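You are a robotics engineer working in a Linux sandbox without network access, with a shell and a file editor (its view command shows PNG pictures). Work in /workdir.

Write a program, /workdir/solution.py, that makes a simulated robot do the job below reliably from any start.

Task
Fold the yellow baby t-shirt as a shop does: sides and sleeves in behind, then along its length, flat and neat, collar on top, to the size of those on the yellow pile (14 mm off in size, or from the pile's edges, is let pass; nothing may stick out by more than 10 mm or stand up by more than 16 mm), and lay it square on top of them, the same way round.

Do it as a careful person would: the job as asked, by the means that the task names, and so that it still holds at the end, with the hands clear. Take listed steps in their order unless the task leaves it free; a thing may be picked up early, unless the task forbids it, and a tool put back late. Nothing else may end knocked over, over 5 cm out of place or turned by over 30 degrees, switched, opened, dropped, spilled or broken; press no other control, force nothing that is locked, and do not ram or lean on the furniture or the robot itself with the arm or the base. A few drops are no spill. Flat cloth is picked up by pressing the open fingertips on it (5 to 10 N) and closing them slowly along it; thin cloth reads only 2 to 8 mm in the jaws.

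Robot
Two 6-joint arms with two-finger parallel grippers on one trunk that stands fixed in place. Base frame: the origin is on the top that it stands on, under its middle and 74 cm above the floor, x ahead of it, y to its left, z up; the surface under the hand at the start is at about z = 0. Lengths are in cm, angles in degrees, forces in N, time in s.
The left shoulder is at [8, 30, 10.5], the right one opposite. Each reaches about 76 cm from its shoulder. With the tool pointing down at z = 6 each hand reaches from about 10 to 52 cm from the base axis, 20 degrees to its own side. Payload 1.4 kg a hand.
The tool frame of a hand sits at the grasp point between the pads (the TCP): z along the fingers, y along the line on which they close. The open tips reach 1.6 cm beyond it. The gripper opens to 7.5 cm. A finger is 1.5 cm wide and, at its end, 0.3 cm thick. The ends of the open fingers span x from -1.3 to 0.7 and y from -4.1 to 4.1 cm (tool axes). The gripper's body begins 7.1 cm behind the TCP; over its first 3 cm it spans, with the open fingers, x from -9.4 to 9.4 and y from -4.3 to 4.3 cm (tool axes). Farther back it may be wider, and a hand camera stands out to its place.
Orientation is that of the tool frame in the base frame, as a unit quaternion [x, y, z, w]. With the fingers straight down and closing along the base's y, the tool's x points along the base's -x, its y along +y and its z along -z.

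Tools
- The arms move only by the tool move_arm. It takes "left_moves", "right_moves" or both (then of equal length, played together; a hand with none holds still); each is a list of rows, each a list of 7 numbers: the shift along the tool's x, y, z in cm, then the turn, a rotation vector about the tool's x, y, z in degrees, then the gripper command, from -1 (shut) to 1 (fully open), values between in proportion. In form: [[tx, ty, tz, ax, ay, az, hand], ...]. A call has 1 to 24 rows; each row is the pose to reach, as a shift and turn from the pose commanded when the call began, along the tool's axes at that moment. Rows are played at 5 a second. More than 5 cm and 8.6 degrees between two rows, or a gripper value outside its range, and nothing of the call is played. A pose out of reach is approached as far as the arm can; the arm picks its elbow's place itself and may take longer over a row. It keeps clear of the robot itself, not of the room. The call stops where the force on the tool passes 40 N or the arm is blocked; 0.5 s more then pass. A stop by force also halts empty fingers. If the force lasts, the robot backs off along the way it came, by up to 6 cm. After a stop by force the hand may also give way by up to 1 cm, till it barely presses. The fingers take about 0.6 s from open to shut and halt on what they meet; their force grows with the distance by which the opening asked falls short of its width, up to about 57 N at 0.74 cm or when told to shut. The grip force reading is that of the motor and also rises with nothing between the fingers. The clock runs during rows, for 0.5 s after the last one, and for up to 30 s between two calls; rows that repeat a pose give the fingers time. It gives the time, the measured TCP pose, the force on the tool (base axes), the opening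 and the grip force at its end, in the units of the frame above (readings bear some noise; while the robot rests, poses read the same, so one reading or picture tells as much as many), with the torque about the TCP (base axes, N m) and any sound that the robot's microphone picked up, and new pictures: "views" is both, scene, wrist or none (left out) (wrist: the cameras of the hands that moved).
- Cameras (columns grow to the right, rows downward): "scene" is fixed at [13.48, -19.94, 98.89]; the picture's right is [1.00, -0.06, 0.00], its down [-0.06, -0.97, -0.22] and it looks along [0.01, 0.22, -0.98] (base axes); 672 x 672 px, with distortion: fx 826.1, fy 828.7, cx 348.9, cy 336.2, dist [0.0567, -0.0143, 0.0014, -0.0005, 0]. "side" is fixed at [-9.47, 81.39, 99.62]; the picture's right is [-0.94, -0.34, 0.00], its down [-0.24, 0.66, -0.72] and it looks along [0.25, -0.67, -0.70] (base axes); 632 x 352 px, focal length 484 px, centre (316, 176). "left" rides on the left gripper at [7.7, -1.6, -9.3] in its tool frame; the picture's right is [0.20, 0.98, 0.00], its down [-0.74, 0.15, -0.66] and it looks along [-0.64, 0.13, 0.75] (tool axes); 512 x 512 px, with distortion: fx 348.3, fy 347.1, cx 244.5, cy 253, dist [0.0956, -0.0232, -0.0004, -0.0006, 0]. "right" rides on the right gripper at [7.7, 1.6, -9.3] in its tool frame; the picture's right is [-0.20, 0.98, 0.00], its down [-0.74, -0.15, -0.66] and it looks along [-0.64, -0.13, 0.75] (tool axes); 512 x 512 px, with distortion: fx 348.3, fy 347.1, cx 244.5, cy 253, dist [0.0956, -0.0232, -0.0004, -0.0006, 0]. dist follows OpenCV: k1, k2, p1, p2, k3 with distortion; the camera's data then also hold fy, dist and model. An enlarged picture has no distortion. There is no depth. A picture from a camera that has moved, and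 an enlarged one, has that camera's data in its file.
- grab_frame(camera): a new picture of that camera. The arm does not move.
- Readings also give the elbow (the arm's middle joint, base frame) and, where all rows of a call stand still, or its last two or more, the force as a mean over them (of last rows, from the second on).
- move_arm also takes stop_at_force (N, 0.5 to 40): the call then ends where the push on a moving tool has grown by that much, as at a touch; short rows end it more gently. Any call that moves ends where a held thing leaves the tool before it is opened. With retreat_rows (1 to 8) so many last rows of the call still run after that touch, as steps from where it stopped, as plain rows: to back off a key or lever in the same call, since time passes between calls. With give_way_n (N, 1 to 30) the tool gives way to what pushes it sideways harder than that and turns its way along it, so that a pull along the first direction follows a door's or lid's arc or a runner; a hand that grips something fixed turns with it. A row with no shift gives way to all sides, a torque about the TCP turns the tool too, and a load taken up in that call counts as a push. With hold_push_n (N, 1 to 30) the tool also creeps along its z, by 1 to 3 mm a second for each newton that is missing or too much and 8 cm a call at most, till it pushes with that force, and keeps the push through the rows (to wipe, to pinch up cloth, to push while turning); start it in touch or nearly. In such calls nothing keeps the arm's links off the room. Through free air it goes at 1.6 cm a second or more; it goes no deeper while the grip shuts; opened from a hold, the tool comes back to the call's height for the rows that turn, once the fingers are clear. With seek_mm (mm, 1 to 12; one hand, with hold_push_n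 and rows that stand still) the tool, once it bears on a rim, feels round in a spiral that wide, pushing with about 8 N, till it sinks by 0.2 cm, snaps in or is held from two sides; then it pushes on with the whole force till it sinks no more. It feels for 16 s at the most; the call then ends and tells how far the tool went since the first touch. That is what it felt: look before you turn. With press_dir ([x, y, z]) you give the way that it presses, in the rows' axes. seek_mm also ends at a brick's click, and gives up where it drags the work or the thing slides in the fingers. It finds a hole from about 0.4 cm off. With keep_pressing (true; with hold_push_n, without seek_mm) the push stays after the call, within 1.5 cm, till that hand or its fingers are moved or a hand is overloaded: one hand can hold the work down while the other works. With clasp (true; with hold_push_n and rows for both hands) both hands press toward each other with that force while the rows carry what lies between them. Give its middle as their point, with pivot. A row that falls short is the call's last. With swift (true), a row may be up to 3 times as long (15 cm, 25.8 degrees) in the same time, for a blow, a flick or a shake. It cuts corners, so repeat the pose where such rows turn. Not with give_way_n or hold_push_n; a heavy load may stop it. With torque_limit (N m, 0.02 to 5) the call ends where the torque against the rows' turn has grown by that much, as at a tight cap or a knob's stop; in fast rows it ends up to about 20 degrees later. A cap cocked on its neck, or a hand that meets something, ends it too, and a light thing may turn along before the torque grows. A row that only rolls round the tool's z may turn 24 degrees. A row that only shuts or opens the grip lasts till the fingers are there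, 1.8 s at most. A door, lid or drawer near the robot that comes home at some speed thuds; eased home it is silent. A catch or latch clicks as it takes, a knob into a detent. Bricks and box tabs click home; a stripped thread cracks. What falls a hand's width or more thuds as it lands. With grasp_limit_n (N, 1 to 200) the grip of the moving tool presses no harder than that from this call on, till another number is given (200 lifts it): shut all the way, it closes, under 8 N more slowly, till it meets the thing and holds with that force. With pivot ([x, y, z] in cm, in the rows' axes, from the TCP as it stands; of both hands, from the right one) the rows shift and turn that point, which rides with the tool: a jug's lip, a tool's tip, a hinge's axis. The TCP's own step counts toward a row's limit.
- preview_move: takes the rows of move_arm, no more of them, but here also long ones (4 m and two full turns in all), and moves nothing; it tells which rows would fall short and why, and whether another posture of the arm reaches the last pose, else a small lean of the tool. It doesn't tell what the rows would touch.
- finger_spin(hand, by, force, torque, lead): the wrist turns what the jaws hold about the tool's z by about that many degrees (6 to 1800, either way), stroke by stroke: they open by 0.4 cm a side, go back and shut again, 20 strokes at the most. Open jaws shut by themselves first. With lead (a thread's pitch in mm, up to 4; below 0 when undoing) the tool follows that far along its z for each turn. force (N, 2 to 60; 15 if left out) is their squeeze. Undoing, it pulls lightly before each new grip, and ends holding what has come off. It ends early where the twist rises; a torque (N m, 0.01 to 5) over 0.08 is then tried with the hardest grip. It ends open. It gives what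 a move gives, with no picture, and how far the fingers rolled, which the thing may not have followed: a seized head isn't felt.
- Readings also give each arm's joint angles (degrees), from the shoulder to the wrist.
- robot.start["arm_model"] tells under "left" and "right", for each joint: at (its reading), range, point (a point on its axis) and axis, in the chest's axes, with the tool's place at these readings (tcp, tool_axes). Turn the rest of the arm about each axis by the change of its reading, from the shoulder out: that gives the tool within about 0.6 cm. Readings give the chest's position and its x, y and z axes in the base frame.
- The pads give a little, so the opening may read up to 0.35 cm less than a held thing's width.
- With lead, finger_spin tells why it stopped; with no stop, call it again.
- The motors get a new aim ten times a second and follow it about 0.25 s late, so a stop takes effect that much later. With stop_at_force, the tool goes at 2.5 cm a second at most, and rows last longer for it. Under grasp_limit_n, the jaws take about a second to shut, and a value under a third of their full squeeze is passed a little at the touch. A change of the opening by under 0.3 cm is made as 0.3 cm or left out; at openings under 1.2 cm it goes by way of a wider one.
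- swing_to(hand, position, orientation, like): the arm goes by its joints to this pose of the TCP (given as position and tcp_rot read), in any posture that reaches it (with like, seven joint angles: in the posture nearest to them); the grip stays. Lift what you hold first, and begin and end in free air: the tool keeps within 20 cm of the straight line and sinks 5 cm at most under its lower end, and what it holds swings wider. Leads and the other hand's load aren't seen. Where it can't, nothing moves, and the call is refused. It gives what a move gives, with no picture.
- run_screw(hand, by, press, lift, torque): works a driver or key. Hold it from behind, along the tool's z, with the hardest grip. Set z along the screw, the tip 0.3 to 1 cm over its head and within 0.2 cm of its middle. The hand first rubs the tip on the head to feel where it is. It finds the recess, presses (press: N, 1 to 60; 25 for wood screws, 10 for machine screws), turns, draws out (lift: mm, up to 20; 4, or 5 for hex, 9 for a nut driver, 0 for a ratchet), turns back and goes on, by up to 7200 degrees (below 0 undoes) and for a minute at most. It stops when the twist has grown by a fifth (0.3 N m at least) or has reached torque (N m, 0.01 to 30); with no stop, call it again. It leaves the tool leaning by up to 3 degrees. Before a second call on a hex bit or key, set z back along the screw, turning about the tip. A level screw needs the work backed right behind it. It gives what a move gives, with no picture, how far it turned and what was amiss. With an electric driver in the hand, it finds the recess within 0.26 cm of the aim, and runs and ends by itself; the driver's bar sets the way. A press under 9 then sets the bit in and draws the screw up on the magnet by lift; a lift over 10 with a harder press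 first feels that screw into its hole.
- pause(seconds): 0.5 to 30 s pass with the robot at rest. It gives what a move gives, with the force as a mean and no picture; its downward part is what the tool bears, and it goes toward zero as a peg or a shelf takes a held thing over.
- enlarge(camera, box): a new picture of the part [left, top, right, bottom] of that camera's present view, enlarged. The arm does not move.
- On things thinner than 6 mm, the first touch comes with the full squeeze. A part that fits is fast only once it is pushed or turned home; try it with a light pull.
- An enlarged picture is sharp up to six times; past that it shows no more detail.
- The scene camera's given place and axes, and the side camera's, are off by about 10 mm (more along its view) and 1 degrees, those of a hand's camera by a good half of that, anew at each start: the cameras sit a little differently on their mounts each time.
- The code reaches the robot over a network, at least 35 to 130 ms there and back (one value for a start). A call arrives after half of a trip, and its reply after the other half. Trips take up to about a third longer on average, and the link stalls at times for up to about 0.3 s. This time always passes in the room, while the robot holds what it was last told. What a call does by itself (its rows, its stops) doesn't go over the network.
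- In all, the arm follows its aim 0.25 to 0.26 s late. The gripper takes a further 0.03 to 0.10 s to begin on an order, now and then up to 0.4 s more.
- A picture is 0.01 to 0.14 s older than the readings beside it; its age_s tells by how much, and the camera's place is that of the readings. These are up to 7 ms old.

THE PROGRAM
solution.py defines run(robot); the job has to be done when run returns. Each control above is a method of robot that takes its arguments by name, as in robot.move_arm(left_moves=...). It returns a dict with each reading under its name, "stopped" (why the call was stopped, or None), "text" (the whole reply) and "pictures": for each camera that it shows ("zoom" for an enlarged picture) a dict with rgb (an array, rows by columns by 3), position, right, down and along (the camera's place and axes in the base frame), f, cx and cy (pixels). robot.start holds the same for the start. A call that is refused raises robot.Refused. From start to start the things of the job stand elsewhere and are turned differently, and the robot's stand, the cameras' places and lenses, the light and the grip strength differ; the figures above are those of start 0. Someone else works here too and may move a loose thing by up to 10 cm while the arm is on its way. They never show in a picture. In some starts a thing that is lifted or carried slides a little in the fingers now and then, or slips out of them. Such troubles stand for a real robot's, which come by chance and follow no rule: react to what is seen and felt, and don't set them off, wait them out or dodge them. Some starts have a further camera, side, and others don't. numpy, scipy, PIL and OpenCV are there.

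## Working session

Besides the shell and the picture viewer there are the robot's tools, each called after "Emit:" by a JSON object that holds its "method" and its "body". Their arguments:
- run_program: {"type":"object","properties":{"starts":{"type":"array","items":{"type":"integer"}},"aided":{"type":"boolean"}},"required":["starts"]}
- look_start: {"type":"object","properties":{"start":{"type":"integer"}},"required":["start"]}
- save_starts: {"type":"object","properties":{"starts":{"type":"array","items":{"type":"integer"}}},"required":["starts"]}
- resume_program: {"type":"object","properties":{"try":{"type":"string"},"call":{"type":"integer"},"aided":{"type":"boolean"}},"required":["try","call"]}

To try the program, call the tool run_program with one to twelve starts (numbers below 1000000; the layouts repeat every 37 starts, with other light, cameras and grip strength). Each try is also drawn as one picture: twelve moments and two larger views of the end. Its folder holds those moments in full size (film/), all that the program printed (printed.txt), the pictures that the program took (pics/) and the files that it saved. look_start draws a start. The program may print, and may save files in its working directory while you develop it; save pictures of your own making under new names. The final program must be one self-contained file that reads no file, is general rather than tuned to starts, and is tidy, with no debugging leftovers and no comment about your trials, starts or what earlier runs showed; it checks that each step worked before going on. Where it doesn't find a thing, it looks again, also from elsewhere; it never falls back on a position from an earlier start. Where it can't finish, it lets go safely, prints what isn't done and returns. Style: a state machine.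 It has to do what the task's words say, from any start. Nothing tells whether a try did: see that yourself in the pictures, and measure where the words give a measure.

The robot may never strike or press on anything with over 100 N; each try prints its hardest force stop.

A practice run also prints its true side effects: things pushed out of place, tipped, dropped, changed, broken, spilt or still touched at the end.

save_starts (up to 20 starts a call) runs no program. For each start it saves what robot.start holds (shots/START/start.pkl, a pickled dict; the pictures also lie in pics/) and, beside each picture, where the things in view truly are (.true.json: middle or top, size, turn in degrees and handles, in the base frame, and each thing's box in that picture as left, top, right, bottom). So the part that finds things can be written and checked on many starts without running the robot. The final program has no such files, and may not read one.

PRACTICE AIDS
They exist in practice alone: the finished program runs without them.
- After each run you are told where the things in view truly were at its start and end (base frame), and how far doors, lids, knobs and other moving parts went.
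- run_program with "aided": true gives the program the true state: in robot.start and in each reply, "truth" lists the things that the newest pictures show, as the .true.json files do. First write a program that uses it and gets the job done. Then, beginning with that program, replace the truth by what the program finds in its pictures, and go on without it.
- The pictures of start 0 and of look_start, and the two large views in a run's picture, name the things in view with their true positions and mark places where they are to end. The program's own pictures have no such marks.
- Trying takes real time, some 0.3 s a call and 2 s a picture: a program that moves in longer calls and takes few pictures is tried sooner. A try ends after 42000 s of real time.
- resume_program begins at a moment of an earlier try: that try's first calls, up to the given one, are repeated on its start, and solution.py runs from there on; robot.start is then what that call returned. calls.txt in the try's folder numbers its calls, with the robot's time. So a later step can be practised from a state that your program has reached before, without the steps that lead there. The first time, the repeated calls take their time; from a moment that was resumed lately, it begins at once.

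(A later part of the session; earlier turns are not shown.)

```bash
cd /workdir && cat src/hands.py
```

```text
from vision import *

# ---------------------------------------------------------------- handling cloth

EMPTY = .1
HOVER = 2.2
WIDE = 7.5
SCOOP_LEAN, PUSH_LEAN, FLIP_SKEW = 34, 32, 17
CAMERA, SIGHT = np.array([7.7, -1.6, -9.3]), np.array([-.46, .09, .88])
PARK, CLEAR = np.array([15, 50, 14]), np.array([38, 14, 22])
SHOWING_PLACES = np.array([[38, 13, 11], [34, -3, 11], [19, 6, 11]])
# Circles (x, y, radius) round the feet of the camera's pole and of the arms.
FEET = np.array([[0, 0, 6.5], [6, 30, 7.5], [6, -30, 7.5], [8, 21.5, 2.5], [8, -21.5, 2.5], [8, 38.5, 2.5], [8, -38.5, 2.5]])
DIAMOND = np.array([[1, 0, 0], [0, 1, 0], [-1, 0, 0], [0, -1, 0]])


class Grip:
    """Where a hand takes the cloth: a point on its edge, the way into it, how deep, and the fingers' lean that way."""

    firm, floor, creep = TOUCH, -.8, .4

    def __init__(self, point, inward, bite=2, opening=4, lean=0):
        self.point, self.inward, self.opening = np.array(point), np.array(inward), opening
        self.jaws, self.lean = bearing(inward), self.inward * lean
        self.sweep = at(self.inward * opening / 4, 0)
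        self.held = self.point + self.inward * bite
        self.shut = self.held - self.sweep[:2]

    def approach(self, hover=HOVER):
        """Stops high above the cloth, twice just over it for a look and a correction, and pressing on it."""
        over = Stop(at(self.shut, hover), self.jaws, self.firm, self.lean, 14)
        return [Stop(at(self.shut, 8), self.jaws), over, over,
                Stop(at(self.shut, self.floor), self.jaws, self.firm, self.lean, 6)]


class Scoop(Grip):
    """A leaning grip whose lower finger slides in under a thick edge while the upper one comes straight down."""

    firm, floor, creep = LEVEL, -.4, 0

    def __init__(self, point, inward, depth, lean):
        cosine, sine = heading(lean)
        opening = (depth + 1.2) / cosine
        super().__init__(point, inward, depth, opening, lean)
        self.sweep, self.shut = at(self.inward * cosine, -sine) * opening / 2, self.held


def arc(start, end, jaws, rise, rest, swing=0, tilt=0, lean=0, roll=0):
    """Stops that carry a held edge over in a bow."""
    middle, way, radius = (start + end) / 2, unit(end - start), distance(start, end) / 2
    return [Stop(at(middle - way * radius * np.cos(np.pi * share) + swing * np.sin(np.pi * share),
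                    .4 + (rest - .4) * share + rise * radius * np.sin(np.pi * share)),
                 jaws + roll * share, STEADY, lean - way * tilt * share, speed=14) for share in (.2, .4, .6, .8, 1)]


def leaving(stop, way):
    """Two stops that lead opened fingers off the cloth."""
    return [Stop(stop.tip + at(way, .3 * np.linalg.norm(way)), stop.jaws, STEADY, stop.lean, speed=10),
            Stop(stop.tip + at(1.7 * way, 6), stop.jaws, HOLD, .7 * stop.lean)]


def side_scoops(shape, frame, along, depth, lean, skew=0):
    """Scoops on both side edges, their fingers turned by skew away from the collar."""
    sides = {h: frame.side(h) * frame.left for h in HANDS}
    return {h: Scoop(shape.edge(frame.point(0, along), side), heading(skew) @ [-side, -frame.up], depth, lean)
            for h, side in sides.items()}


def tipped(frame, across, along, height, raised, slope, speed):
    """A stop for a hand holding a side of face-down cloth whose collar end is raised about the frame's across line.

    The fingers point into the cloth at a slope out of its plane, so the cloth bends at the jaws but is not twisted.
    """
    lengthwise, face = (heading(raised - turn) @ [at(frame.up, 0), [0, 0, 1]] for turn in (0, 90))
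    inward = heading(FLIP_SKEW) @ [at(-np.sign(across) * frame.left, 0), -lengthwise]
    fingers, width = heading(slope) @ [inward, face], np.cross(face, inward)
    yaw, *lean = tool_turns(Rotation.from_matrix(np.c_[width, np.cross(fingers, width), fingers]))
    return Stop(at(frame.point(across, along), height), yaw - 90, EXACT, lean, speed)


def pushed(frame, side, push):
    """The frames that a pile goes through when it is pushed toward one side: so far, aslant, and in two bends."""
    length, slant, *bends = push
    turns = np.repeat(bends, 4) * length / 8
    angles = frame.angle + np.cumsum(turns)
    places = frame.origin + np.cumsum(heading(angles - turns / 2 + side + slant), 0) * length / 8
    return [frame] + [Frame(*pose) for pose in zip(places, angles)]


def first_pushes(start, goal):
    """The best ways to begin pushing a pile to a goal, clear of the robot's feet: (side, slant, frames).

    The wrists cannot lean toward the robot, so the pile gets nearer to it only by slanted pushes.
    """
    def misses(pushes, sides):
        frame, terms = start, []
        for side, push in zip(sides, pushes.reshape(-1, 4)):
            frames = pushed(frame, side, push)
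            feet = np.linalg.norm(np.maximum(np.abs([f.local(FEET[:, :2]) for f in frames]) - PILE_HALF, 0), axis=-1)
            hand = np.array([f.origin - 17 * heading(f.angle + side) for f in frames])
            room = np.linalg.norm(hand[:, None] - FEET[:, :2], axis=-1) - FEET[:, 2] - 5
            terms += [np.maximum(FEET[:, 2] + 1 - feet, 0).ravel(), np.minimum(room, 0).ravel() * min(push[0], 3) / 6,
                      push / [40, 60, 4, 4]]
            frame = frames[-1]
        return np.concatenate([frame.origin - goal.origin, [wrap(frame.angle - goal.angle) / 7], *terms])

    usable, routes = [side for side in (0, 90, 180, 270) if heading(start.angle + side)[0] > -.7], []
    for sides in [(a,) for a in usable] + [(a, b) for a in usable for b in usable if abs(a - b) != 180]:
        lengths = [(goal.origin - start.origin) @ heading(start.angle + side) / sides.count(side) for side in sides]
        slant = np.clip(3 * start.origin[0] - 39, 10, 28)
        most = np.array([36, slant, 1.3, 1.3, 36, 28, 1.3, 1.3])[:4 * len(sides)]
        fit = optimize.least_squares(misses, np.c_[np.clip(lengths, 2, 30), np.zeros((len(sides), 3))].ravel(),
                                     args=(sides,), max_nfev=20, x_scale=most, bounds=(-most * (most < 36), most))
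        if fit.x[0] > 1 and fit.cost < (misses(0 * fit.x, sides) ** 2).sum() / 2 - 1:
            routes.append((fit.cost + 2 * len(sides) - .02 * fit.x[0], sides[0], fit.x[1], pushed(start, sides[0], fit.x[:4])))
    routes.sort(key=lambda route: route[0])
    return [route[1:] for route in routes if route[0] < routes[0][0] + 3]


class Hands(Motion):
    """Looking, pinching and pressing."""

    def __init__(self, robot):
        super().__init__(robot)
        self.calibration = Calibration(robot.start["pictures"]["scene"])
        self.mount = {h: np.zeros(3) for h in HANDS}

    def park(self):
        """Both arms out to their sides, clear of the scene camera's view."""
        places = {h: PARK * [1, SIDE[h], 1] for h in HANDS}
        paths = {h: [Stop(at(self.aim[h], max(self.aim[h][2], 13)), self.aim[h][3] + 90, LOOSE, self.aim[h][4:] / 2),
                     Stop(places[h])] for h in HANDS if distance(self.aim[h][:3], places[h]) > 2}
        if paths:
            self.go(paths)
        self.settle()

    def scene(self):
        view = self.calibration.view(self.robot.grab_frame(camera="scene")["pictures"]["scene"])
        for hand in HANDS:
            view.blank_balls(self.balls(hand, self.aim[hand])[0, 6:], RADII[6:] + .5)
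        return view

    def calibrate(self, hand):
        """Show the shut fingertips to the scene camera in several postures, to learn the errors of the arm."""
        self.park()
        empty, joints, pixels = self.scene(), [], []
        for i, place in enumerate(SHOWING_PLACES * [1, SIDE[hand], 1]):
            for turn in (-1) ** i * np.array([-70, -15, 15, 70]):
                way = self.arm[hand].radial(place) + turn
                self.go({hand: [Stop(place, way + 180 * (turn > 0), AIMED, 55 * heading(way))]}, opening=0)
                tip, fingers = self.tip(hand), at(heading(way), -.7)
                pixel = sighted_tip(self.scene(), empty, tip, fingers) if empty.sees(tip + 4 * DIAMOND) else None
                if pixel is not None:
                    joints.append(self.joints(hand)[0])
                    pixels.append(pixel)
        errors, agreeing = arm_errors(self.model[hand], empty, np.array(joints), pixels) if pixels else (None, 0)
        if agreeing < 10: self.log("NOTE cal", hand[0], agreeing, len(pixels))
        if agreeing < 5:
            raise Trouble(f"the {hand} fingertips are not seen")
        self.correct(hand, errors)

    def wrist(self, hand):
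        """The view of a hand's camera after the last move, set right by the fingertips in it."""
        view = View(self.reading.get("pictures", {}).get(hand) or self.robot.grab_frame(camera=hand)["pictures"][hand])
        (tip, rotation), (true_tip, true_rotation) = self.read_pose(hand), self.arm[hand].forward(self.joints(hand))
        error = mount_error(view, tip[0] - rotation[0].apply(TIP), rotation[0], self.opening(hand))
        if error is not None:
            self.mount[hand] = error
        view = view.moved(np.r_[self.mount[hand] @ view.axes, 0, 0, 0])
        return view.moved(np.r_[true_tip[0] - tip[0], (true_rotation * rotation.inv())[0].as_rotvec(degrees=True)], tip[0])

    def overlook(self, point):
        """The view of the nearer hand's camera from straight above a point, as high as the arm can hold it."""
        hand = "left" if point[1] > 5 else "right"
        point = point + max(25 - distance(point, self.arm[hand].base), 0) * unit(point - self.arm[hand].base)
        camera, sight = CAMERA * [1, SIDE[hand], 1] - TIP, SIGHT * [1, SIDE[hand], 1]
        level = Rotation.align_vectors([[0, 0, -1]], [sight])[0]
        rotations = Rotation.from_euler("z", np.arange(0, 360, 10)[:, None], degrees=True) * level
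        for height in range(35, 24, -1):
            tips = at(point, height) - rotations.apply(camera)
            margin, balls = self.postures(hand, tips, rotations.as_matrix())
            room = np.minimum.reduce([margin / 3, body_gap(balls), self.farthest - (balls[:, 0, :, 0] + RADII).max(1) + 2])
            if room.max() > 2.5:
                break
        best = np.argmax(room)
        yaw, *lean = tool_turns(rotations[best])
        self.go({hand: [Stop(tips[best], yaw - 90, AIMED, lean)]}, opening=WIDE, views="wrist")
        return self.wrist(hand)

    def offset(self, hand, shape):
        """How far the cloth near a hovering hand lies from where the scene picture had it."""
        view, tip = self.wrist(hand).blank(self.pile, PILE_HALF + 1.5, PILE_HEIGHT + .5), self.tip(hand)
        doubt = 2 if shape.map.view.sees(tip + DIAMOND * 4) else 3
        _, shift, fit = register(view, tip, shape, 8, doubt)
        self.log('REG', hand, shift.round(1), round(fit, 2))
        return -shift if fit > .8 and np.linalg.norm(shift) < doubt else np.zeros(2)

    def confirm(self, shape):
        """Make sure that the cloth still lies where it was seen."""
        now = Map([self.scene()], shape.map.height)
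        probes = shape.outline[shape.seen], shape.outward[shape.seen]
        inside, outside = (look_up(now.labels, probes[0] + depth * probes[1]) for depth in (-1.5, 1.5))
        before = look_up(shape.map.labels, probes[0] + 1.5 * probes[1])
        if np.mean((inside == TABLE) | ((outside == CLOTH) & (before == TABLE))) > .12:
            raise Trouble("the shirt has been moved")

    def plan_grips(self, paths, grips, pressing):
        """Plan with the hands where their jaws will shut, then set them back by the sweep until they press."""
        plan = self.plan(paths)
        for hand, grip in grips.items():
            plan.nodes[hand][1:plan.marks[pressing] + 1, :3] -= grip.sweep
        return plan

    def take(self, paths, grips, shape, thin=True):
        """Pinch at the paths' fourth stop and return the rest; thin cloth is first checked with the wrist cameras."""
        self.play(self.plan_grips(paths, grips, 3), 1, opening=max(g.opening for g in grips.values()),
                  views="wrist" if thin else "none")
        self.confirm(shape)
        shifts = {h: at(self.offset(h, shape) + self.aim[h][:2] - self.tip(h)[:2], 0) if thin else 0 for h in grips}
        plan = self.plan_grips({h: [stop.shifted(shifts[h]) for stop in paths[h][2:]] for h in grips}, grips, 1)
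        self.play(plan, 1)
        self.pinch(grips)
        return plan

    def touch(self, hands, lag=.8):
        """Lower the hands until the table holds each back by about this much."""
        for _ in range(3):
            missing = {h: lag - (self.tip(h)[2] - self.aim[h][2]) for h in hands}
            deeper = {h: (0, 0, -gap) for h, gap in missing.items() if gap > .35}
            if deeper:
                self.shift(deeper, rows=2)

    def pinch(self, grips):
        """Close pressing fingers along the cloth; where they stay empty, reach a little farther in."""
        scooping = any(isinstance(g, Scoop) for g in grips.values())
        rows = 5 if scooping else 2
        for attempt in range(3):
            if attempt:
                self.shift({h: (0, 0, 0) for h in grips}, opening=max(g.opening for g in grips.values()))
                self.shift({h: at(g.creep * g.inward, 3) - g.sweep for h, g in grips.items()}, rows=2)
                self.shift({h: at(g.creep * g.inward, -3.1) for h, g in grips.items()}, rows=3)
            self.touch(grips)
            if scooping:
                self.send({h: np.r_[self.aim[h][:2], self.tip(h)[2] + .2, self.aim[h][3:]]
                           + np.linspace(0, np.r_[g.sweep[:2], .1, 0, 0, 0], 4) for h, g in grips.items()})
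            self.shift({h: g.sweep * ([0, 0, 1] if scooping else 1) for h, g in grips.items()},
                       rows=rows, opening=0, over=rows)
            grips = {h: g for h, g in grips.items() if self.opening(h) < EMPTY}
            if not grips:
                return
        raise Trouble("the fingers do not get hold of the cloth")

    def let_go(self, plan, opening=2):
        """Carry on to the last stop but two, open the fingers there, and lead them away."""
        self.play(plan, -3)
        self.shift({h: (0, 0, 0) for h in plan.nodes}, opening=opening)
        self.play(plan)

    def drag(self, way, height, turn=0):
        """Press open fingertips on something and draw it along, with the hand and jaws' line that suit best."""
        lengths = np.r_[0, np.cumsum(np.linalg.norm(np.diff(way, axis=0), axis=1))]
        plans, start, shares = [], way[0], lengths / max(lengths[-1], 1e-6)
        for hand in (h for h in HANDS if distance(self.arm[h].base, start) < 55):
            for jaws in self.arm[hand].radial(np.mean(way, 0)) - turn / 2 + np.array([90, 45, 0, -45]):
                plans.append(self.plan({hand: [
                    Stop(at(start, height + 8), jaws), Stop(at(start, height + 4), jaws, TOUCH, speed=14),
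                    *(Stop(at(point, height), jaws + turn * share, TOUCH, speed=8) for point, share in zip(way, shares)),
                    Stop(at(way[-1], height + 8), jaws + turn, HOLD)]}))
        if not plans:
            raise Trouble("something lies out of reach")
        self.play(min(plans, key=lambda plan: plan.cost), opening=WIDE)

    def push(self, side, slant, frames):
        """Push a pile through some frames by its lowest shirt, with two fingertips; returns the frame reached."""
        behind = PILE_HALF[1 - side // 90 % 2] + .9
        aside = np.clip(-behind * np.tan(np.radians(slant)), -3.5, 3.5)

        def stop(i, back, height, firm, speed):
            way = Frame(frames[i].origin, frames[i].angle + side)
            return Stop(at(way.point(aside, -behind - back), height), way.angle + 90, firm, PUSH_LEAN * way.up, speed)

        for last in range(len(frames) - 1, 1, -3):
            path = [stop(0, 5, 15, FREE, 22), stop(0, 4.5, 7, SQUARE, 22), stop(0, 3.5, 1.2, SQUARE, 12),
                    *(stop(i, 0, 1.2, SQUARE, 7) for i in range(last + 1)),
                    stop(last, 3.5, 1.6, SQUARE, 10), stop(last, 5, 8, EXACT, 22), stop(last, 5, 14, HOLD, 22)]
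            plan = min((self.plan({h: path}) for h in HANDS), key=lambda plan: plan.cost)
            if plan.clash < 0 and plan.cost < 90:
                self.play(plan, opening=WIDE)
                return frames[last]
        return None

    def pressing(self, frame, spots, floor):
        """A plan for one hand that comes down at each of some places in a frame."""
        hand = min(HANDS, key=lambda h: abs(distance(self.arm[h].base, frame.point(*np.mean(spots, 0))) - 30))
        path = [Stop(at(frame.point(*spots[0]), floor + 8), frame.angle + 90)]
        for spot in spots:
            path += [Stop(at(frame.point(*spot), floor + height), frame.angle + 90, TOUCH, speed=speed)
                     for height, speed in ((4.5, 22), (0, 10), (-.05, 3), (4.5, 22))]
        return self.plan({hand: path})

    def pat(self, frame, spots, floor, opening):
        """Press cloth flat with two fingertips."""
        self.play(self.pressing(frame, spots, floor), opening=opening)

    def stretch(self, frame, spots, floor):
        """Draw slack out of cloth by spreading two pressing fingertips on it."""
        plan = self.pressing(frame, spots, floor)
        for i in range(len(spots)):
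            self.play(plan, 4 * i + 2, opening=4.2)
            self.shift({h: (0, 0, 0) for h in plan.nodes}, rows=2, opening=WIDE, over=2)
            self.play(plan, 4 * i + 4)

    def holding(self):
        return [h for h in HANDS if self.grip[h] < .5 and self.opening(h) > EMPTY]

    def set_down(self, place):
        """Lower any cloth that hangs from the fingers onto the table, let go, and lift the hands off it."""
        if aloft := [h for h in self.holding() if self.aim[h][2] > 4]:
            ends = {h: np.clip(place, (20, -10), (34, 10)) + (0, 10 * SIDE[h] * (len(aloft) - 1)) for h in aloft}
            paths = {h: [Stop(at(end + (4, 0), 20)), Stop(at(end, 3), speed=12)] for h, end in ends.items()}
            self.go({h: paths.get(h, [Stop(PARK * [1, SIDE[h], 1])] * 2) for h in HANDS})
        self.shift({h: (0, 0, 0) for h in HANDS}, rows=2, opening=2.5)
        if low := [h for h in HANDS if self.aim[h][2] < 12]:
            self.shift({h: np.r_[-2.5 * np.sin(np.radians(self.aim[h][4:])), 1] for h in low}, rows=2)
            self.shift({h: (0, 0, 4) for h in low}, rows=2)
```

```bash
cd /workdir && cat src/motion.py
```

```text
import copy
import itertools
import re
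from collections import Counter

import cv2
import numpy as np
from scipy import ndimage, optimize
from scipy.spatial.transform import Rotation

HANDS = ("left", "right")
SIDE = {"left": 1, "right": -1}
OTHER = {"left": "right", "right": "left"}
PILE_HALF, PILE_HEIGHT = np.array([8.15, 8.9]), 6


class Trouble(Exception):
    """A step did not go as it should."""


# ---------------------------------------------------------------- geometry

def heading(degrees):
    angle = np.radians(degrees)
    return np.stack([np.cos(angle), np.sin(angle)], -1)


def bearing(vector):
    vector = np.asarray(vector)
    return np.degrees(np.arctan2(vector[..., 1], vector[..., 0]))


def wrap(degrees, period=360):
    return (degrees + period / 2) % period - period / 2


def unit(vector):
    return np.asarray(vector) / max(np.linalg.norm(vector), 1e-9)


def at(point, height):
    return np.array([point[0], point[1], height], float)


def distance(a, b):
    return float(np.linalg.norm(np.subtract(a, b)))


class Frame:
    """Coordinates on the table: across to the left, and along toward the collar."""

    def __init__(self, origin, angle):
        self.origin, self.angle = np.array(origin, float), float(angle)
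        self.up, self.left = heading(angle), heading(angle + 90)

    def point(self, across, along):
        return self.origin + np.multiply.outer(across, self.left) + np.multiply.outer(along, self.up)

    def local(self, points):
        return (np.asarray(points) - self.origin) @ np.array([self.left, self.up]).T

    def shifted(self, across, along, turn=0):
        return Frame(self.point(across, along), self.angle + turn)

    def side(self, hand):
        """The sign of across on this hand's side."""
        return SIDE[hand] * np.sign(self.left[1])


# ---------------------------------------------------------------- arms

DOWN = Rotation.from_quat([0, 1, 0, 0])
TIP = np.array([0, 0, 1.6])
# Balls (x, y, z, radius) round the left hand, from its fingertips, in tool axes.
HAND_BALLS = np.array([[-.5, 3, -4.6, 2.5], [-.5, -3, -4.6, 2.5], [-7, 3.5, -9, 2.5], [-7, -3.5, -9, 2.5],
                       [-2.5, 0, -10, 4], [8.7, -1.8, -12.4, 1.6], [-4.6, 0, -17, 4.2]])
RADII = np.r_[HAND_BALLS[:, 3], 4, 5.2, 3.8, 3.8, 7, 4.5, 4.5, 5]
# Capsules (end, end, radius) round the left half of the robot's fixed parts.
BODY = (((.8, 0, 0), (-.3, 0, 5.7), 5.4), ((-.3, 0, 5.7), (-9, 0, 39), 3.2),
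        ((6, 30, 0), (6, 30, 11.8), 6.5), ((5.5, 23.6, 3.5), (5.5, 36.4, 3.5), 5.4))
FARTHEST_X = 55.5


def tool_rotation(turns):
    """Tool orientations from rows of (yaw, lean of the fingers along x, along y)."""
    yaw, along_x, along_y = np.radians(np.atleast_2d(turns)).T
    zero = 0 * yaw
    return (Rotation.from_rotvec(np.c_[along_y, -along_x, zero])
            * Rotation.from_rotvec(np.c_[zero, zero, yaw]) * DOWN)


def tool_turns(rotation):
    """The inverse of tool_rotation."""
    fingers = rotation.apply([0, 0, 1])
    lean = np.degrees(np.arccos(np.clip(-fingers[2], -1, 1))) * unit(fingers[:2])
    upright = (tool_rotation([0, *lean])[0] * DOWN.inv()).inv() * rotation
    return np.r_[bearing(-upright.apply([1, 0, 0])), lean]


def turn_between(nodes, others):
    """The angle that the tool would turn through from each node to the other, at its fastest rate."""
    shares = np.linspace(0, 1, 5)[:, None, None]
    rotations = [tool_rotation(turns[:, 3:]) for turns in nodes + shares * (others - nodes)]
    return 4 * np.degrees(np.max([(a.inv() * b).magnitude() for a, b in zip(rotations, rotations[1:])], 0))


def body_gap(balls):
    centres = balls[..., :9, :].copy()
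    centres[..., 1] = np.abs(centres[..., 1])
    gap = np.inf
    for start, end, radius in BODY:
        axis = np.subtract(end, start)
        share = np.clip((centres - start) @ axis / (axis @ axis), 0, 1)
        apart = np.linalg.norm(centres - start - share[..., None] * axis, axis=-1)
        gap = np.minimum(gap, (apart - radius - RADII[:9]).min((-1, -2)))
    return gap


def arm_gap(balls, others):
    squares = (balls ** 2).sum(-1)[..., None] + (others ** 2).sum(-1)[:, None] - 2 * balls @ others.transpose(0, 2, 1)
    return (np.sqrt(np.maximum(squares, 0)) - RADII[:, None] - RADII).min((-1, -2, -3))


class Arm:
    """Closed-form kinematics of one arm, whose joints may stand at offsets from their readings."""

    def __init__(self, model, chest):
        joints = [0, 1, 3, 4, 5, 6]
        self.point, self.axis = (np.array(model["point"]) + chest)[joints], np.array(model["axis"])[joints]
        self.range, self.at = np.array(model["range"])[joints], np.array(model["at"])[joints]
        axes, point, axis = np.array(model["tool_axes"]).T, self.point, self.axis
        self.tip, self.rotation = np.array(model["tcp"]) + chest + axes @ TIP, Rotation.from_matrix(axes)
        wrist = point[5] + axis[5] * ((point[4] - point[5]) @ axis[5])
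        self.base, self.wrist = point[0][:2], axes.T @ (wrist - self.tip) * [1, 0, 1]
        chain = np.array([[distance(p[:2], self.base), p[2]] for p in (*point[1:4], wrist)])
        self.shoulder, self.links = chain[0], np.linalg.norm(np.diff(chain, axis=0), axis=1)
        self.sign = np.round([axis[0][2], 1, 1, 1, axis[4][0], axis[5][2]])
        self.zero, self.offsets, self.shift = np.zeros(6), np.zeros(6), np.zeros(3)
        self.zero = self.at - self.solve(self.tip, axes[None])[0][0]

    def with_errors(self, errors):
        """This arm with six joint offsets, and with its fingertips off by the other three errors at the first pose."""
        arm = copy.copy(self)
        arm.offsets = errors[:6]
        arm.shift = self.tip + errors[6:] - arm.forward(self.at[None])[0][0]
        return arm

    def forward(self, angles):
        """The fingertips and the tool's orientation at rows of joint readings."""
        tip, rotation = self.tip, self.rotation
        for point, axis, change in zip(self.point[::-1], self.axis[::-1], (angles + self.offsets - self.at).T[::-1]):
            turn = Rotation.from_rotvec(np.outer(change, axis), degrees=True)
            tip, rotation = point + turn.apply(tip - point), turn * rotation
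        return tip + self.shift, rotation

    def radial(self, point):
        return bearing(np.asarray(point)[..., :2] - self.base)

    def solve(self, tip, axes):
        """Joint readings, their least margin to a limit, and the balls round the arm."""
        upper, fore, last = self.links
        wrist = tip - self.shift + axes @ self.wrist
        reach = np.linalg.norm(wrist[:, :2] - self.base, axis=1)
        out = (wrist[:, :2] - self.base) / reach[:, None]
        fingers = axes[:, :, 2]
        sideways = fingers[:, 1] * out[:, 0] - fingers[:, 0] * out[:, 1]
        pitch = np.arctan2(fingers[:, 2], (fingers[:, :2] * out).sum(1))
        pitch -= 2 * np.pi * (pitch > np.pi / 2)
        knuckle = np.c_[reach - last * np.cos(pitch), wrist[:, 2] - last * np.sin(pitch)]
        span = knuckle - self.shoulder
        cosine = ((span ** 2).sum(1) - upper ** 2 - fore ** 2) / (2 * upper * fore)
        bend = np.arccos(np.clip(cosine, -1, 1))
        rise = np.arctan2(span[:, 1], span[:, 0]) + np.arctan2(fore * np.sin(bend), upper + fore * np.cos(bend))
        normal = np.c_[-np.sin(pitch)[:, None] * out, np.cos(pitch)]
        roll = np.arctan2(-(axes[:, :, 1] * normal).sum(1), -(axes[:, :, 0] * normal).sum(1))
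        angles = np.degrees(np.c_[np.arctan2(out[:, 1], out[:, 0]), -rise, bend, rise - bend - pitch,
                                  np.arcsin(np.clip(sideways, -1, 1)), roll]) * self.sign + self.zero - self.offsets
        margin = np.minimum(angles - self.range[:, 0], self.range[:, 1] - angles).min(1)
        margin = np.minimum.reduce([margin, 300 * (.995 - np.abs(cosine)), 4 * (reach - 5)])
        elbow = self.shoulder + upper * np.c_[np.cos(rise), np.sin(rise)]
        shoulder, elbow, knuckle = (np.c_[self.base + p[:, :1] * out, p[:, 1]]
                                    for p in (0 * elbow + self.shoulder, elbow, knuckle))
        hand = tip[..., None, :] + (axes @ (HAND_BALLS[:, :3] * [1, np.sign(self.base[1]), 1]).T).transpose(0, 2, 1)
        links = [wrist + 6 * normal, knuckle, .7 * knuckle + .3 * elbow, .4 * knuckle + .6 * elbow, elbow,
                 .7 * elbow + .3 * shoulder, .45 * elbow + .55 * shoulder, .2 * elbow + .8 * shoulder]
        return angles, margin, np.concatenate([hand, np.stack(links, 1)], 1)


# ---------------------------------------------------------------- planning and moving

# Weights on straying from the wished yaw, lean along the jaws' line and lean across it, and on swapping the fingers.
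FREE, LOOSE, HOLD, STEADY = (0, .1, .1, 0), (.1, .1, .1, 0), (1, .4, .4, 0), (1, 1, 1, 0)
EXACT, AIMED, TOUCH = (3, 6, 6, 0), (20, 40, 40, 500), (4, 80, 4, 0)
LEVEL, SQUARE = (150, 200, 400, 0), (150, 200, 15, 0)
YAW_STEPS, LEAN_STEPS = np.arange(-180, 180, 15.), np.arange(-40, 41, 8.)
STRAYS = np.stack(np.meshgrid(YAW_STEPS, LEAN_STEPS, LEAN_STEPS, indexing="ij"), -1)


class Stop:
    """A place on a hand's path: fingertips, the line the jaws close on, and the fingers' lean."""

    def __init__(self, tip, jaws=None, firm=FREE, lean=(0, 0), speed=22):
        self.tip, self.lean = np.array(tip, float), np.array(lean, float)
        self.jaws, self.firm, self.speed = jaws, firm, speed

    def shifted(self, by):
        return Stop(self.tip + by, self.jaws, self.firm, self.lean, self.speed)


class Plan:
    """Nodes (tip, yaw, lean) for each hand; marks are the nodes of the stops."""

    def __init__(self, nodes, speeds, marks, cost, clash):
        self.nodes, self.speeds, self.marks, self.cost, self.clash = nodes, speeds, marks, cost, clash
        self.done = 0

    @property
    def feasible(self):
        return self.clash < .8


class Motion:
    """Plans hand orientations that keep the arms clear, and plays the paths."""

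    def __init__(self, robot):
        self.robot, self.reading = robot, robot.start
        chest = np.array(robot.start["chest position"])
        self.model = {h: Arm(robot.start["arm_model"][h], chest) for h in HANDS}
        self.arm = dict(self.model)
        self.aim = {h: self.measured(h) for h in HANDS}
        self.grip = {h: self.opening(h) for h in HANDS}
        self.pile, self.pile_top, self.farthest, self.astray = None, PILE_HEIGHT, FARTHEST_X, set()

    def opening(self, hand):
        return self.reading[hand + "_opening"]

    def read_pose(self, hand):
        rotation = Rotation.from_quat([self.reading[hand + "_tcp_rot"]])
        return np.array(self.reading[hand + "_position"]) + rotation.apply(TIP), rotation

    def joints(self, hand):
        tip, rotation = self.read_pose(hand)
        return self.model[hand].solve(tip, rotation.as_matrix())[0]

    def true_node(self, hand, joints):
        tip, rotation = self.arm[hand].forward(joints)
        return np.r_[tip[0], tool_turns(rotation[0])]

    def measured(self, hand):
        return self.true_node(hand, self.joints(hand))

    def tip(self, hand):
        return self.measured(hand)[:3]

    def commands(self, hand, nodes):
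        """The TCP places and orientations to ask for, so that the hand truly gets to these nodes."""
        joints = self.arm[hand].solve(nodes[:, :3], tool_rotation(nodes[:, 3:]).as_matrix())[0]
        tips, rotations = self.model[hand].forward(joints)
        return tips - rotations.apply(TIP), rotations

    def correct(self, hand, errors):
        """From now on, allow for these errors of an arm."""
        aim = self.aim[hand]
        joints = self.arm[hand].solve(aim[:3], tool_rotation(aim[3:]).as_matrix())[0]
        self.arm[hand] = self.model[hand].with_errors(errors)
        self.aim[hand] = self.true_node(hand, joints)

    def postures(self, hand, tip, axes):
        """The joints' margin, and the balls round the arm both as it truly stands and as the robot reads it."""
        joints, margin, balls = self.arm[hand].solve(tip, axes)
        tip, rotation = self.model[hand].forward(joints)
        return margin, np.stack([balls, self.model[hand].solve(tip, rotation.as_matrix())[2]], 1)

    def balls(self, hand, node):
        return self.postures(hand, node[:3], tool_rotation(node[3:]).as_matrix())[1][0]

    def plan(self, paths):
        """paths gives equally many stops for each hand that moves."""
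        steps, marks = [], []
        for i in range(len(next(iter(paths.values())))):
            count = 1
            for hand, path in paths.items():
                way = distance(path[i].tip, path[i - 1].tip if i else self.aim[hand][:3])
                free = FREE in (path[i].firm, path[max(i - 1, 0)].firm)
                turn = 0 if free else abs(wrap(path[i].jaws - path[max(i - 1, 0)].jaws))
                count = max(count, int(np.ceil(max(way / 5, turn / 40))), 4 * (free and (i == 0 or way > 8)))
            steps.append(count)
            marks.append(sum(steps))
        wishes = {h: self.wishes(h, path, marks) for h, path in paths.items()}
        options = {h: [self.options(h, *node) for node in zip(*wishes[h])] for h in paths}
        balls = {h: [self.balls(h, self.aim[h])] * marks[-1] if h not in paths else None for h in HANDS}
        best = None
        for first in paths:
            nodes, costs, trial = {}, {}, dict(balls)
            for hand in (first, OTHER[first], first) if len(paths) == 2 else (first,):
                nodes[hand], trial[hand], costs[hand] = self.search(
                    hand, wishes[hand][0], options[hand], trial[OTHER[hand]])
            cost, clash = sum(c[0] for c in costs.values()), max(c[1] for c in costs.values())
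            if best is None or cost < best.cost:
                speeds = np.repeat([stop.speed for stop in paths[first]], steps)
                best = Plan(nodes, speeds, marks, cost, clash)
            if clash <= 0:
                break
        return best

    def wishes(self, hand, path, marks):
        """The wished node, and its weights, at each step of the path; free moves bow round the arm's foot."""
        arm, start, steps = self.arm[hand], self.aim[hand], np.arange(1, marks[-1] + 1)
        stops = np.array([np.r_[start[:3], start[4:]]] + [
            np.r_[s.tip, s.lean + (s.firm[1] <= 1) * np.clip(2 * (s.tip[2] - 13), 0, 50) * heading(arm.radial(s.tip))]
            for s in path])
        nodes = np.array([np.interp(steps, [0] + marks, column) for column in stops.T]).T
        places, yaws, before = [0], [start[3]], None
        for stop, mark in zip(path, marks):
            if stop.jaws is not None or mark == marks[-1]:
                yaw = arm.radial(stop.tip) if stop.jaws is None else stop.jaws + 90
                held = before is not None and FREE not in (before.firm, stop.firm)
                places.append(mark)
                yaws.append(yaws[-1] + (wrap(stop.jaws - before.jaws) if held else
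                                      wrap(yaw - yaws[-1], 360 if stop.firm[3] else 180)))
                before = stop
        firm = np.array([FREE] + [stop.firm for stop in path])
        ahead = np.searchsorted(marks, steps) + 1
        weights = np.where(np.isin(steps, marks)[:, None], firm[ahead], np.minimum(firm[ahead], firm[ahead - 1]))
        reach = np.interp(steps, [0] + marks, np.linalg.norm(stops[:, :2] - arm.base, axis=1))
        turn = np.interp(steps, [0] + marks, arm.radial(stops))
        free = weights[:, 0] == 0
        nodes[free, :2] = (arm.base + reach[:, None] * heading(turn))[free]
        return np.insert(nodes, 3, np.interp(steps, places, yaws), axis=1), weights

    def options(self, hand, node, weights):
        """Cost, clearance and balls of every orientation near the wished one, and how fast the yaw may stray."""
        strays = STRAYS.reshape(-1, 3)
        usable = np.flatnonzero(np.abs(wrap(strays[:, 0], 180)) <= (45 if weights[0] else 90))
        margin, balls = self.postures(hand, node[:3], tool_rotation(node[3:] + strays[usable]).as_matrix())
        keep = margin >= min(-3, np.sort(margin)[-30])
        usable, strays, margin, balls = usable[keep], strays[usable[keep]], margin[keep], balls[keep]
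        under = balls[:, 0, 2:12, 2] - RADII[2:12]
        if self.pile is not None:
            beyond = np.abs(self.pile.local(balls[:, 0, 2:12, :2])) - PILE_HALF
            beside = np.linalg.norm(np.maximum(beyond, 0), axis=-1) - RADII[2:12] - 2
            under = np.minimum(under, np.maximum(beside, under - self.pile_top - 1.5))
        gap = np.minimum.reduce([body_gap(balls), under.min(1) + .5, (margin - 5) / 2,
                                 self.farthest - (balls[:, 0, :, 0] + RADII).max(1) + 1.5])
        along = (strays[:, 1:] * heading(node[3] + strays[:, 0] + 90)).sum(1)
        across = (strays[:, 1:] ** 2).sum(1) - along ** 2
        cost = (weights[0] * (wrap(strays[:, 0], 180) / 20) ** 2 + (weights[1] * along ** 2 + weights[2] * across) / 400
                + weights[3] * (np.abs(strays[:, 0]) > 90) + .1 * (wrap(node[3] + strays[:, 0] - self.arm[hand].radial(node)) / 90) ** 2)
        return usable, cost, gap, balls, 60 if weights[0] < 1 else 15

    def search(self, hand, wishes, options, others):
        """The cheapest smooth chain of orientations, by dynamic programming."""
        yaw_change = np.abs(wrap(YAW_STEPS[:, None] - YAW_STEPS))
        lean_cost = ((LEAN_STEPS[:, None] - LEAN_STEPS) / 16) ** 2
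        changes = [((yaw_change / 45) ** 2 + 1e4 * (yaw_change > option[4]), lean_cost, lean_cost) for option in options]
        total = np.full(STRAYS.shape[:3], 1e6)
        total[tuple(np.array(total.shape) // 2)] = 0
        tables, gaps = [], []
        for k, (usable, cost, gap, balls, _) in enumerate(options):
            if others is not None:
                gap = np.minimum(gap, arm_gap(balls, others[k]) - .5)
            for axis, change in enumerate(changes[k]):
                total = np.moveaxis((np.moveaxis(total, axis, -1)[..., None] + change).min(-2), -1, axis)
            own = np.full(total.size, 1e5)
            own[usable] = cost + 4 * np.maximum(0, 1.5 - gap) ** 2
            total = total + own.reshape(total.shape)
            tables.append(total)
            gaps.append(gap)
        nodes, balls, clash, onward = [], [], -np.inf, 0
        for k in reversed(range(len(options))):
            best = np.argmin(tables[k] + onward)
            i, j, m = np.unravel_index(best, total.shape)
            onward = changes[k][0][i][:, None, None] + lean_cost[j][:, None] + lean_cost[m]
            option = min(np.searchsorted(options[k][0], best), len(gaps[k]) - 1)
            nodes.insert(0, wishes[k] + np.r_[0, 0, 0, STRAYS[i, j, m]])
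            balls.insert(0, options[k][3][option])
            clash = max(clash, -gaps[k][option] if options[k][0][option] == best else 99)
        nodes = np.array([self.aim[hand]] + nodes)
        nodes[:, 3] = np.degrees(np.unwrap(np.radians(nodes[:, 3])))
        between = np.linspace(nodes[:-1], nodes[1:], 5, axis=1).reshape(-1, 6)
        joints = self.arm[hand].solve(between[:, :3], tool_rotation(between[:, 3:]).as_matrix())[0]
        unwinds = np.abs(np.diff(joints, axis=0)).max() > 140
        return nodes, balls, (total.min() + 1e3 * unwinds, 99 if unwinds else clash)

    def play(self, plan, upto=-1, **options):
        """Go on along a plan up to one of its stops."""
        if not plan.feasible:
            raise Trouble("no clear path for the arms")
        first, last = plan.done, plan.marks[upto]
        nodes = {h: np.vstack([self.aim[h], n[first + 1:last + 1]]) for h, n in plan.nodes.items()}
        for n in nodes.values():
            n[0, 3] = n[1, 3] + wrap(n[0, 3] - n[1, 3])
        rows = np.full(last - first, 1e-3)
        for n in nodes.values():
            shifts = np.linalg.norm(np.diff(n[:, :3], axis=0), axis=1)
            rows = np.maximum.reduce([rows, shifts * 5 / plan.speeds[first:last], turn_between(n[:-1], n[1:]) / 7.5])
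        clock = np.r_[0, np.cumsum(rows)]
        ends = clock[[0] + [m - first for m in plan.marks if first < m <= last]]
        times = np.concatenate([np.linspace(a, b, int(np.ceil(b - a)) + 1)[1:] for a, b in zip(ends, ends[1:])])
        plan.done = last
        self.send({h: np.array([np.interp(times, clock, c) for c in n.T]).T for h, n in nodes.items()}, **options)

    def go(self, paths, **options):
        self.play(self.plan(paths), **options)

    def shift(self, shifts, rows=1, **options):
        """A short straight move with the orientation kept."""
        self.send({h: self.aim[h] + np.linspace(0, np.r_[by, 0, 0, 0], rows + 1)[1:] for h, by in shifts.items()},
                  **options)

    def send(self, nodes, opening=None, over=1, views="none", **options):
        """Play nodes as rows; the jaws go to the opening over the first rows."""
        detours = 0
        while count := len(next(iter(nodes.values()))):
            moves, grips = {}, {}
            for hand, n in nodes.items():
                places, rotations = self.commands(hand, np.vstack([self.aim[hand], n[:24]]))
                back = rotations[0].inv()
                grips[hand] = np.interp(np.arange(1, len(places)), [0, over],
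                                        [self.grip[hand], self.grip[hand] if opening is None else opening])
                moves[hand + "_moves"] = np.c_[back.apply(places[1:] - places[0]),
                                               (back * rotations[1:]).as_rotvec(degrees=True),
                                               np.clip(grips[hand] / 3.75 - 1, -1, 1)].tolist()
            try:
                self.reading = self.robot.move_arm(**moves, **options, views=views if count <= 24 else "none")
            except self.robot.Refused as refusal:
                raise Trouble(f"move refused: {refusal}")
            short = re.search(r"out of reach[^\n]*?row (\d+)[^\n]*?short by ([\d.]+)", self.reading["text"])
            row = int(short.group(1)) if short else min(count, 24)
            for hand, n in nodes.items():
                self.aim[hand], self.grip[hand] = n[row - 1].copy(), grips[hand][row - 1]
                if self.reading["stopped"] or f"{hand} hand out of reach" in self.reading["text"]:
                    kept = 3 * (not self.reading["stopped"] and float(short.group(2)) < .8)
                    self.aim[hand][kept:] = self.measured(hand)[kept:]
                    self.astray.add(hand)
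            if self.reading["stopped"]:
                raise Trouble(self.reading["stopped"])
            if not short:
                nodes = {h: n[24:] for h, n in nodes.items()}
                continue
            detours += 1
            if row >= count and all(distance(self.aim[h][:3], n[-1, :3]) < 1.5 for h, n in nodes.items()):
                return
            if detours > 3:
                raise Trouble("a pose is out of reach")
            nodes = self.rejoined({h: n[min(row + 1, count - 1):] for h, n in nodes.items()})

    def settle(self):
        """After a move was cut short, command the intended pose anew, since rows count from the last command."""
        while self.astray:
            hand = self.astray.pop()
            places, rotations = self.commands(hand, self.aim[hand][None])
            try:
                self.reading = self.robot.swing_to(
                    hand=hand, position=places[0].tolist(), orientation=rotations[0].as_quat().tolist(),
                    like=list(self.reading[hand + "_joint angles"]))
            except self.robot.Refused:
                self.aim[hand] = self.measured(hand)

    def rejoined(self, nodes):
        """Nodes with rows put before them that lead there from the present pose."""
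        steps = {}
        for hand, n in nodes.items():
            self.aim[hand][3] = n[0, 3] + wrap(self.aim[hand][3] - n[0, 3])
            steps[hand] = n[0] - self.aim[hand]
        rows = 1 + int(max(max(np.linalg.norm(s[:3]) / 3, np.linalg.norm(s[3:]) / 5) for s in steps.values()))
        return {h: np.vstack([np.linspace(self.aim[h], n[0], rows + 1)[1:], n[1:]]) for h, n in nodes.items()}
```

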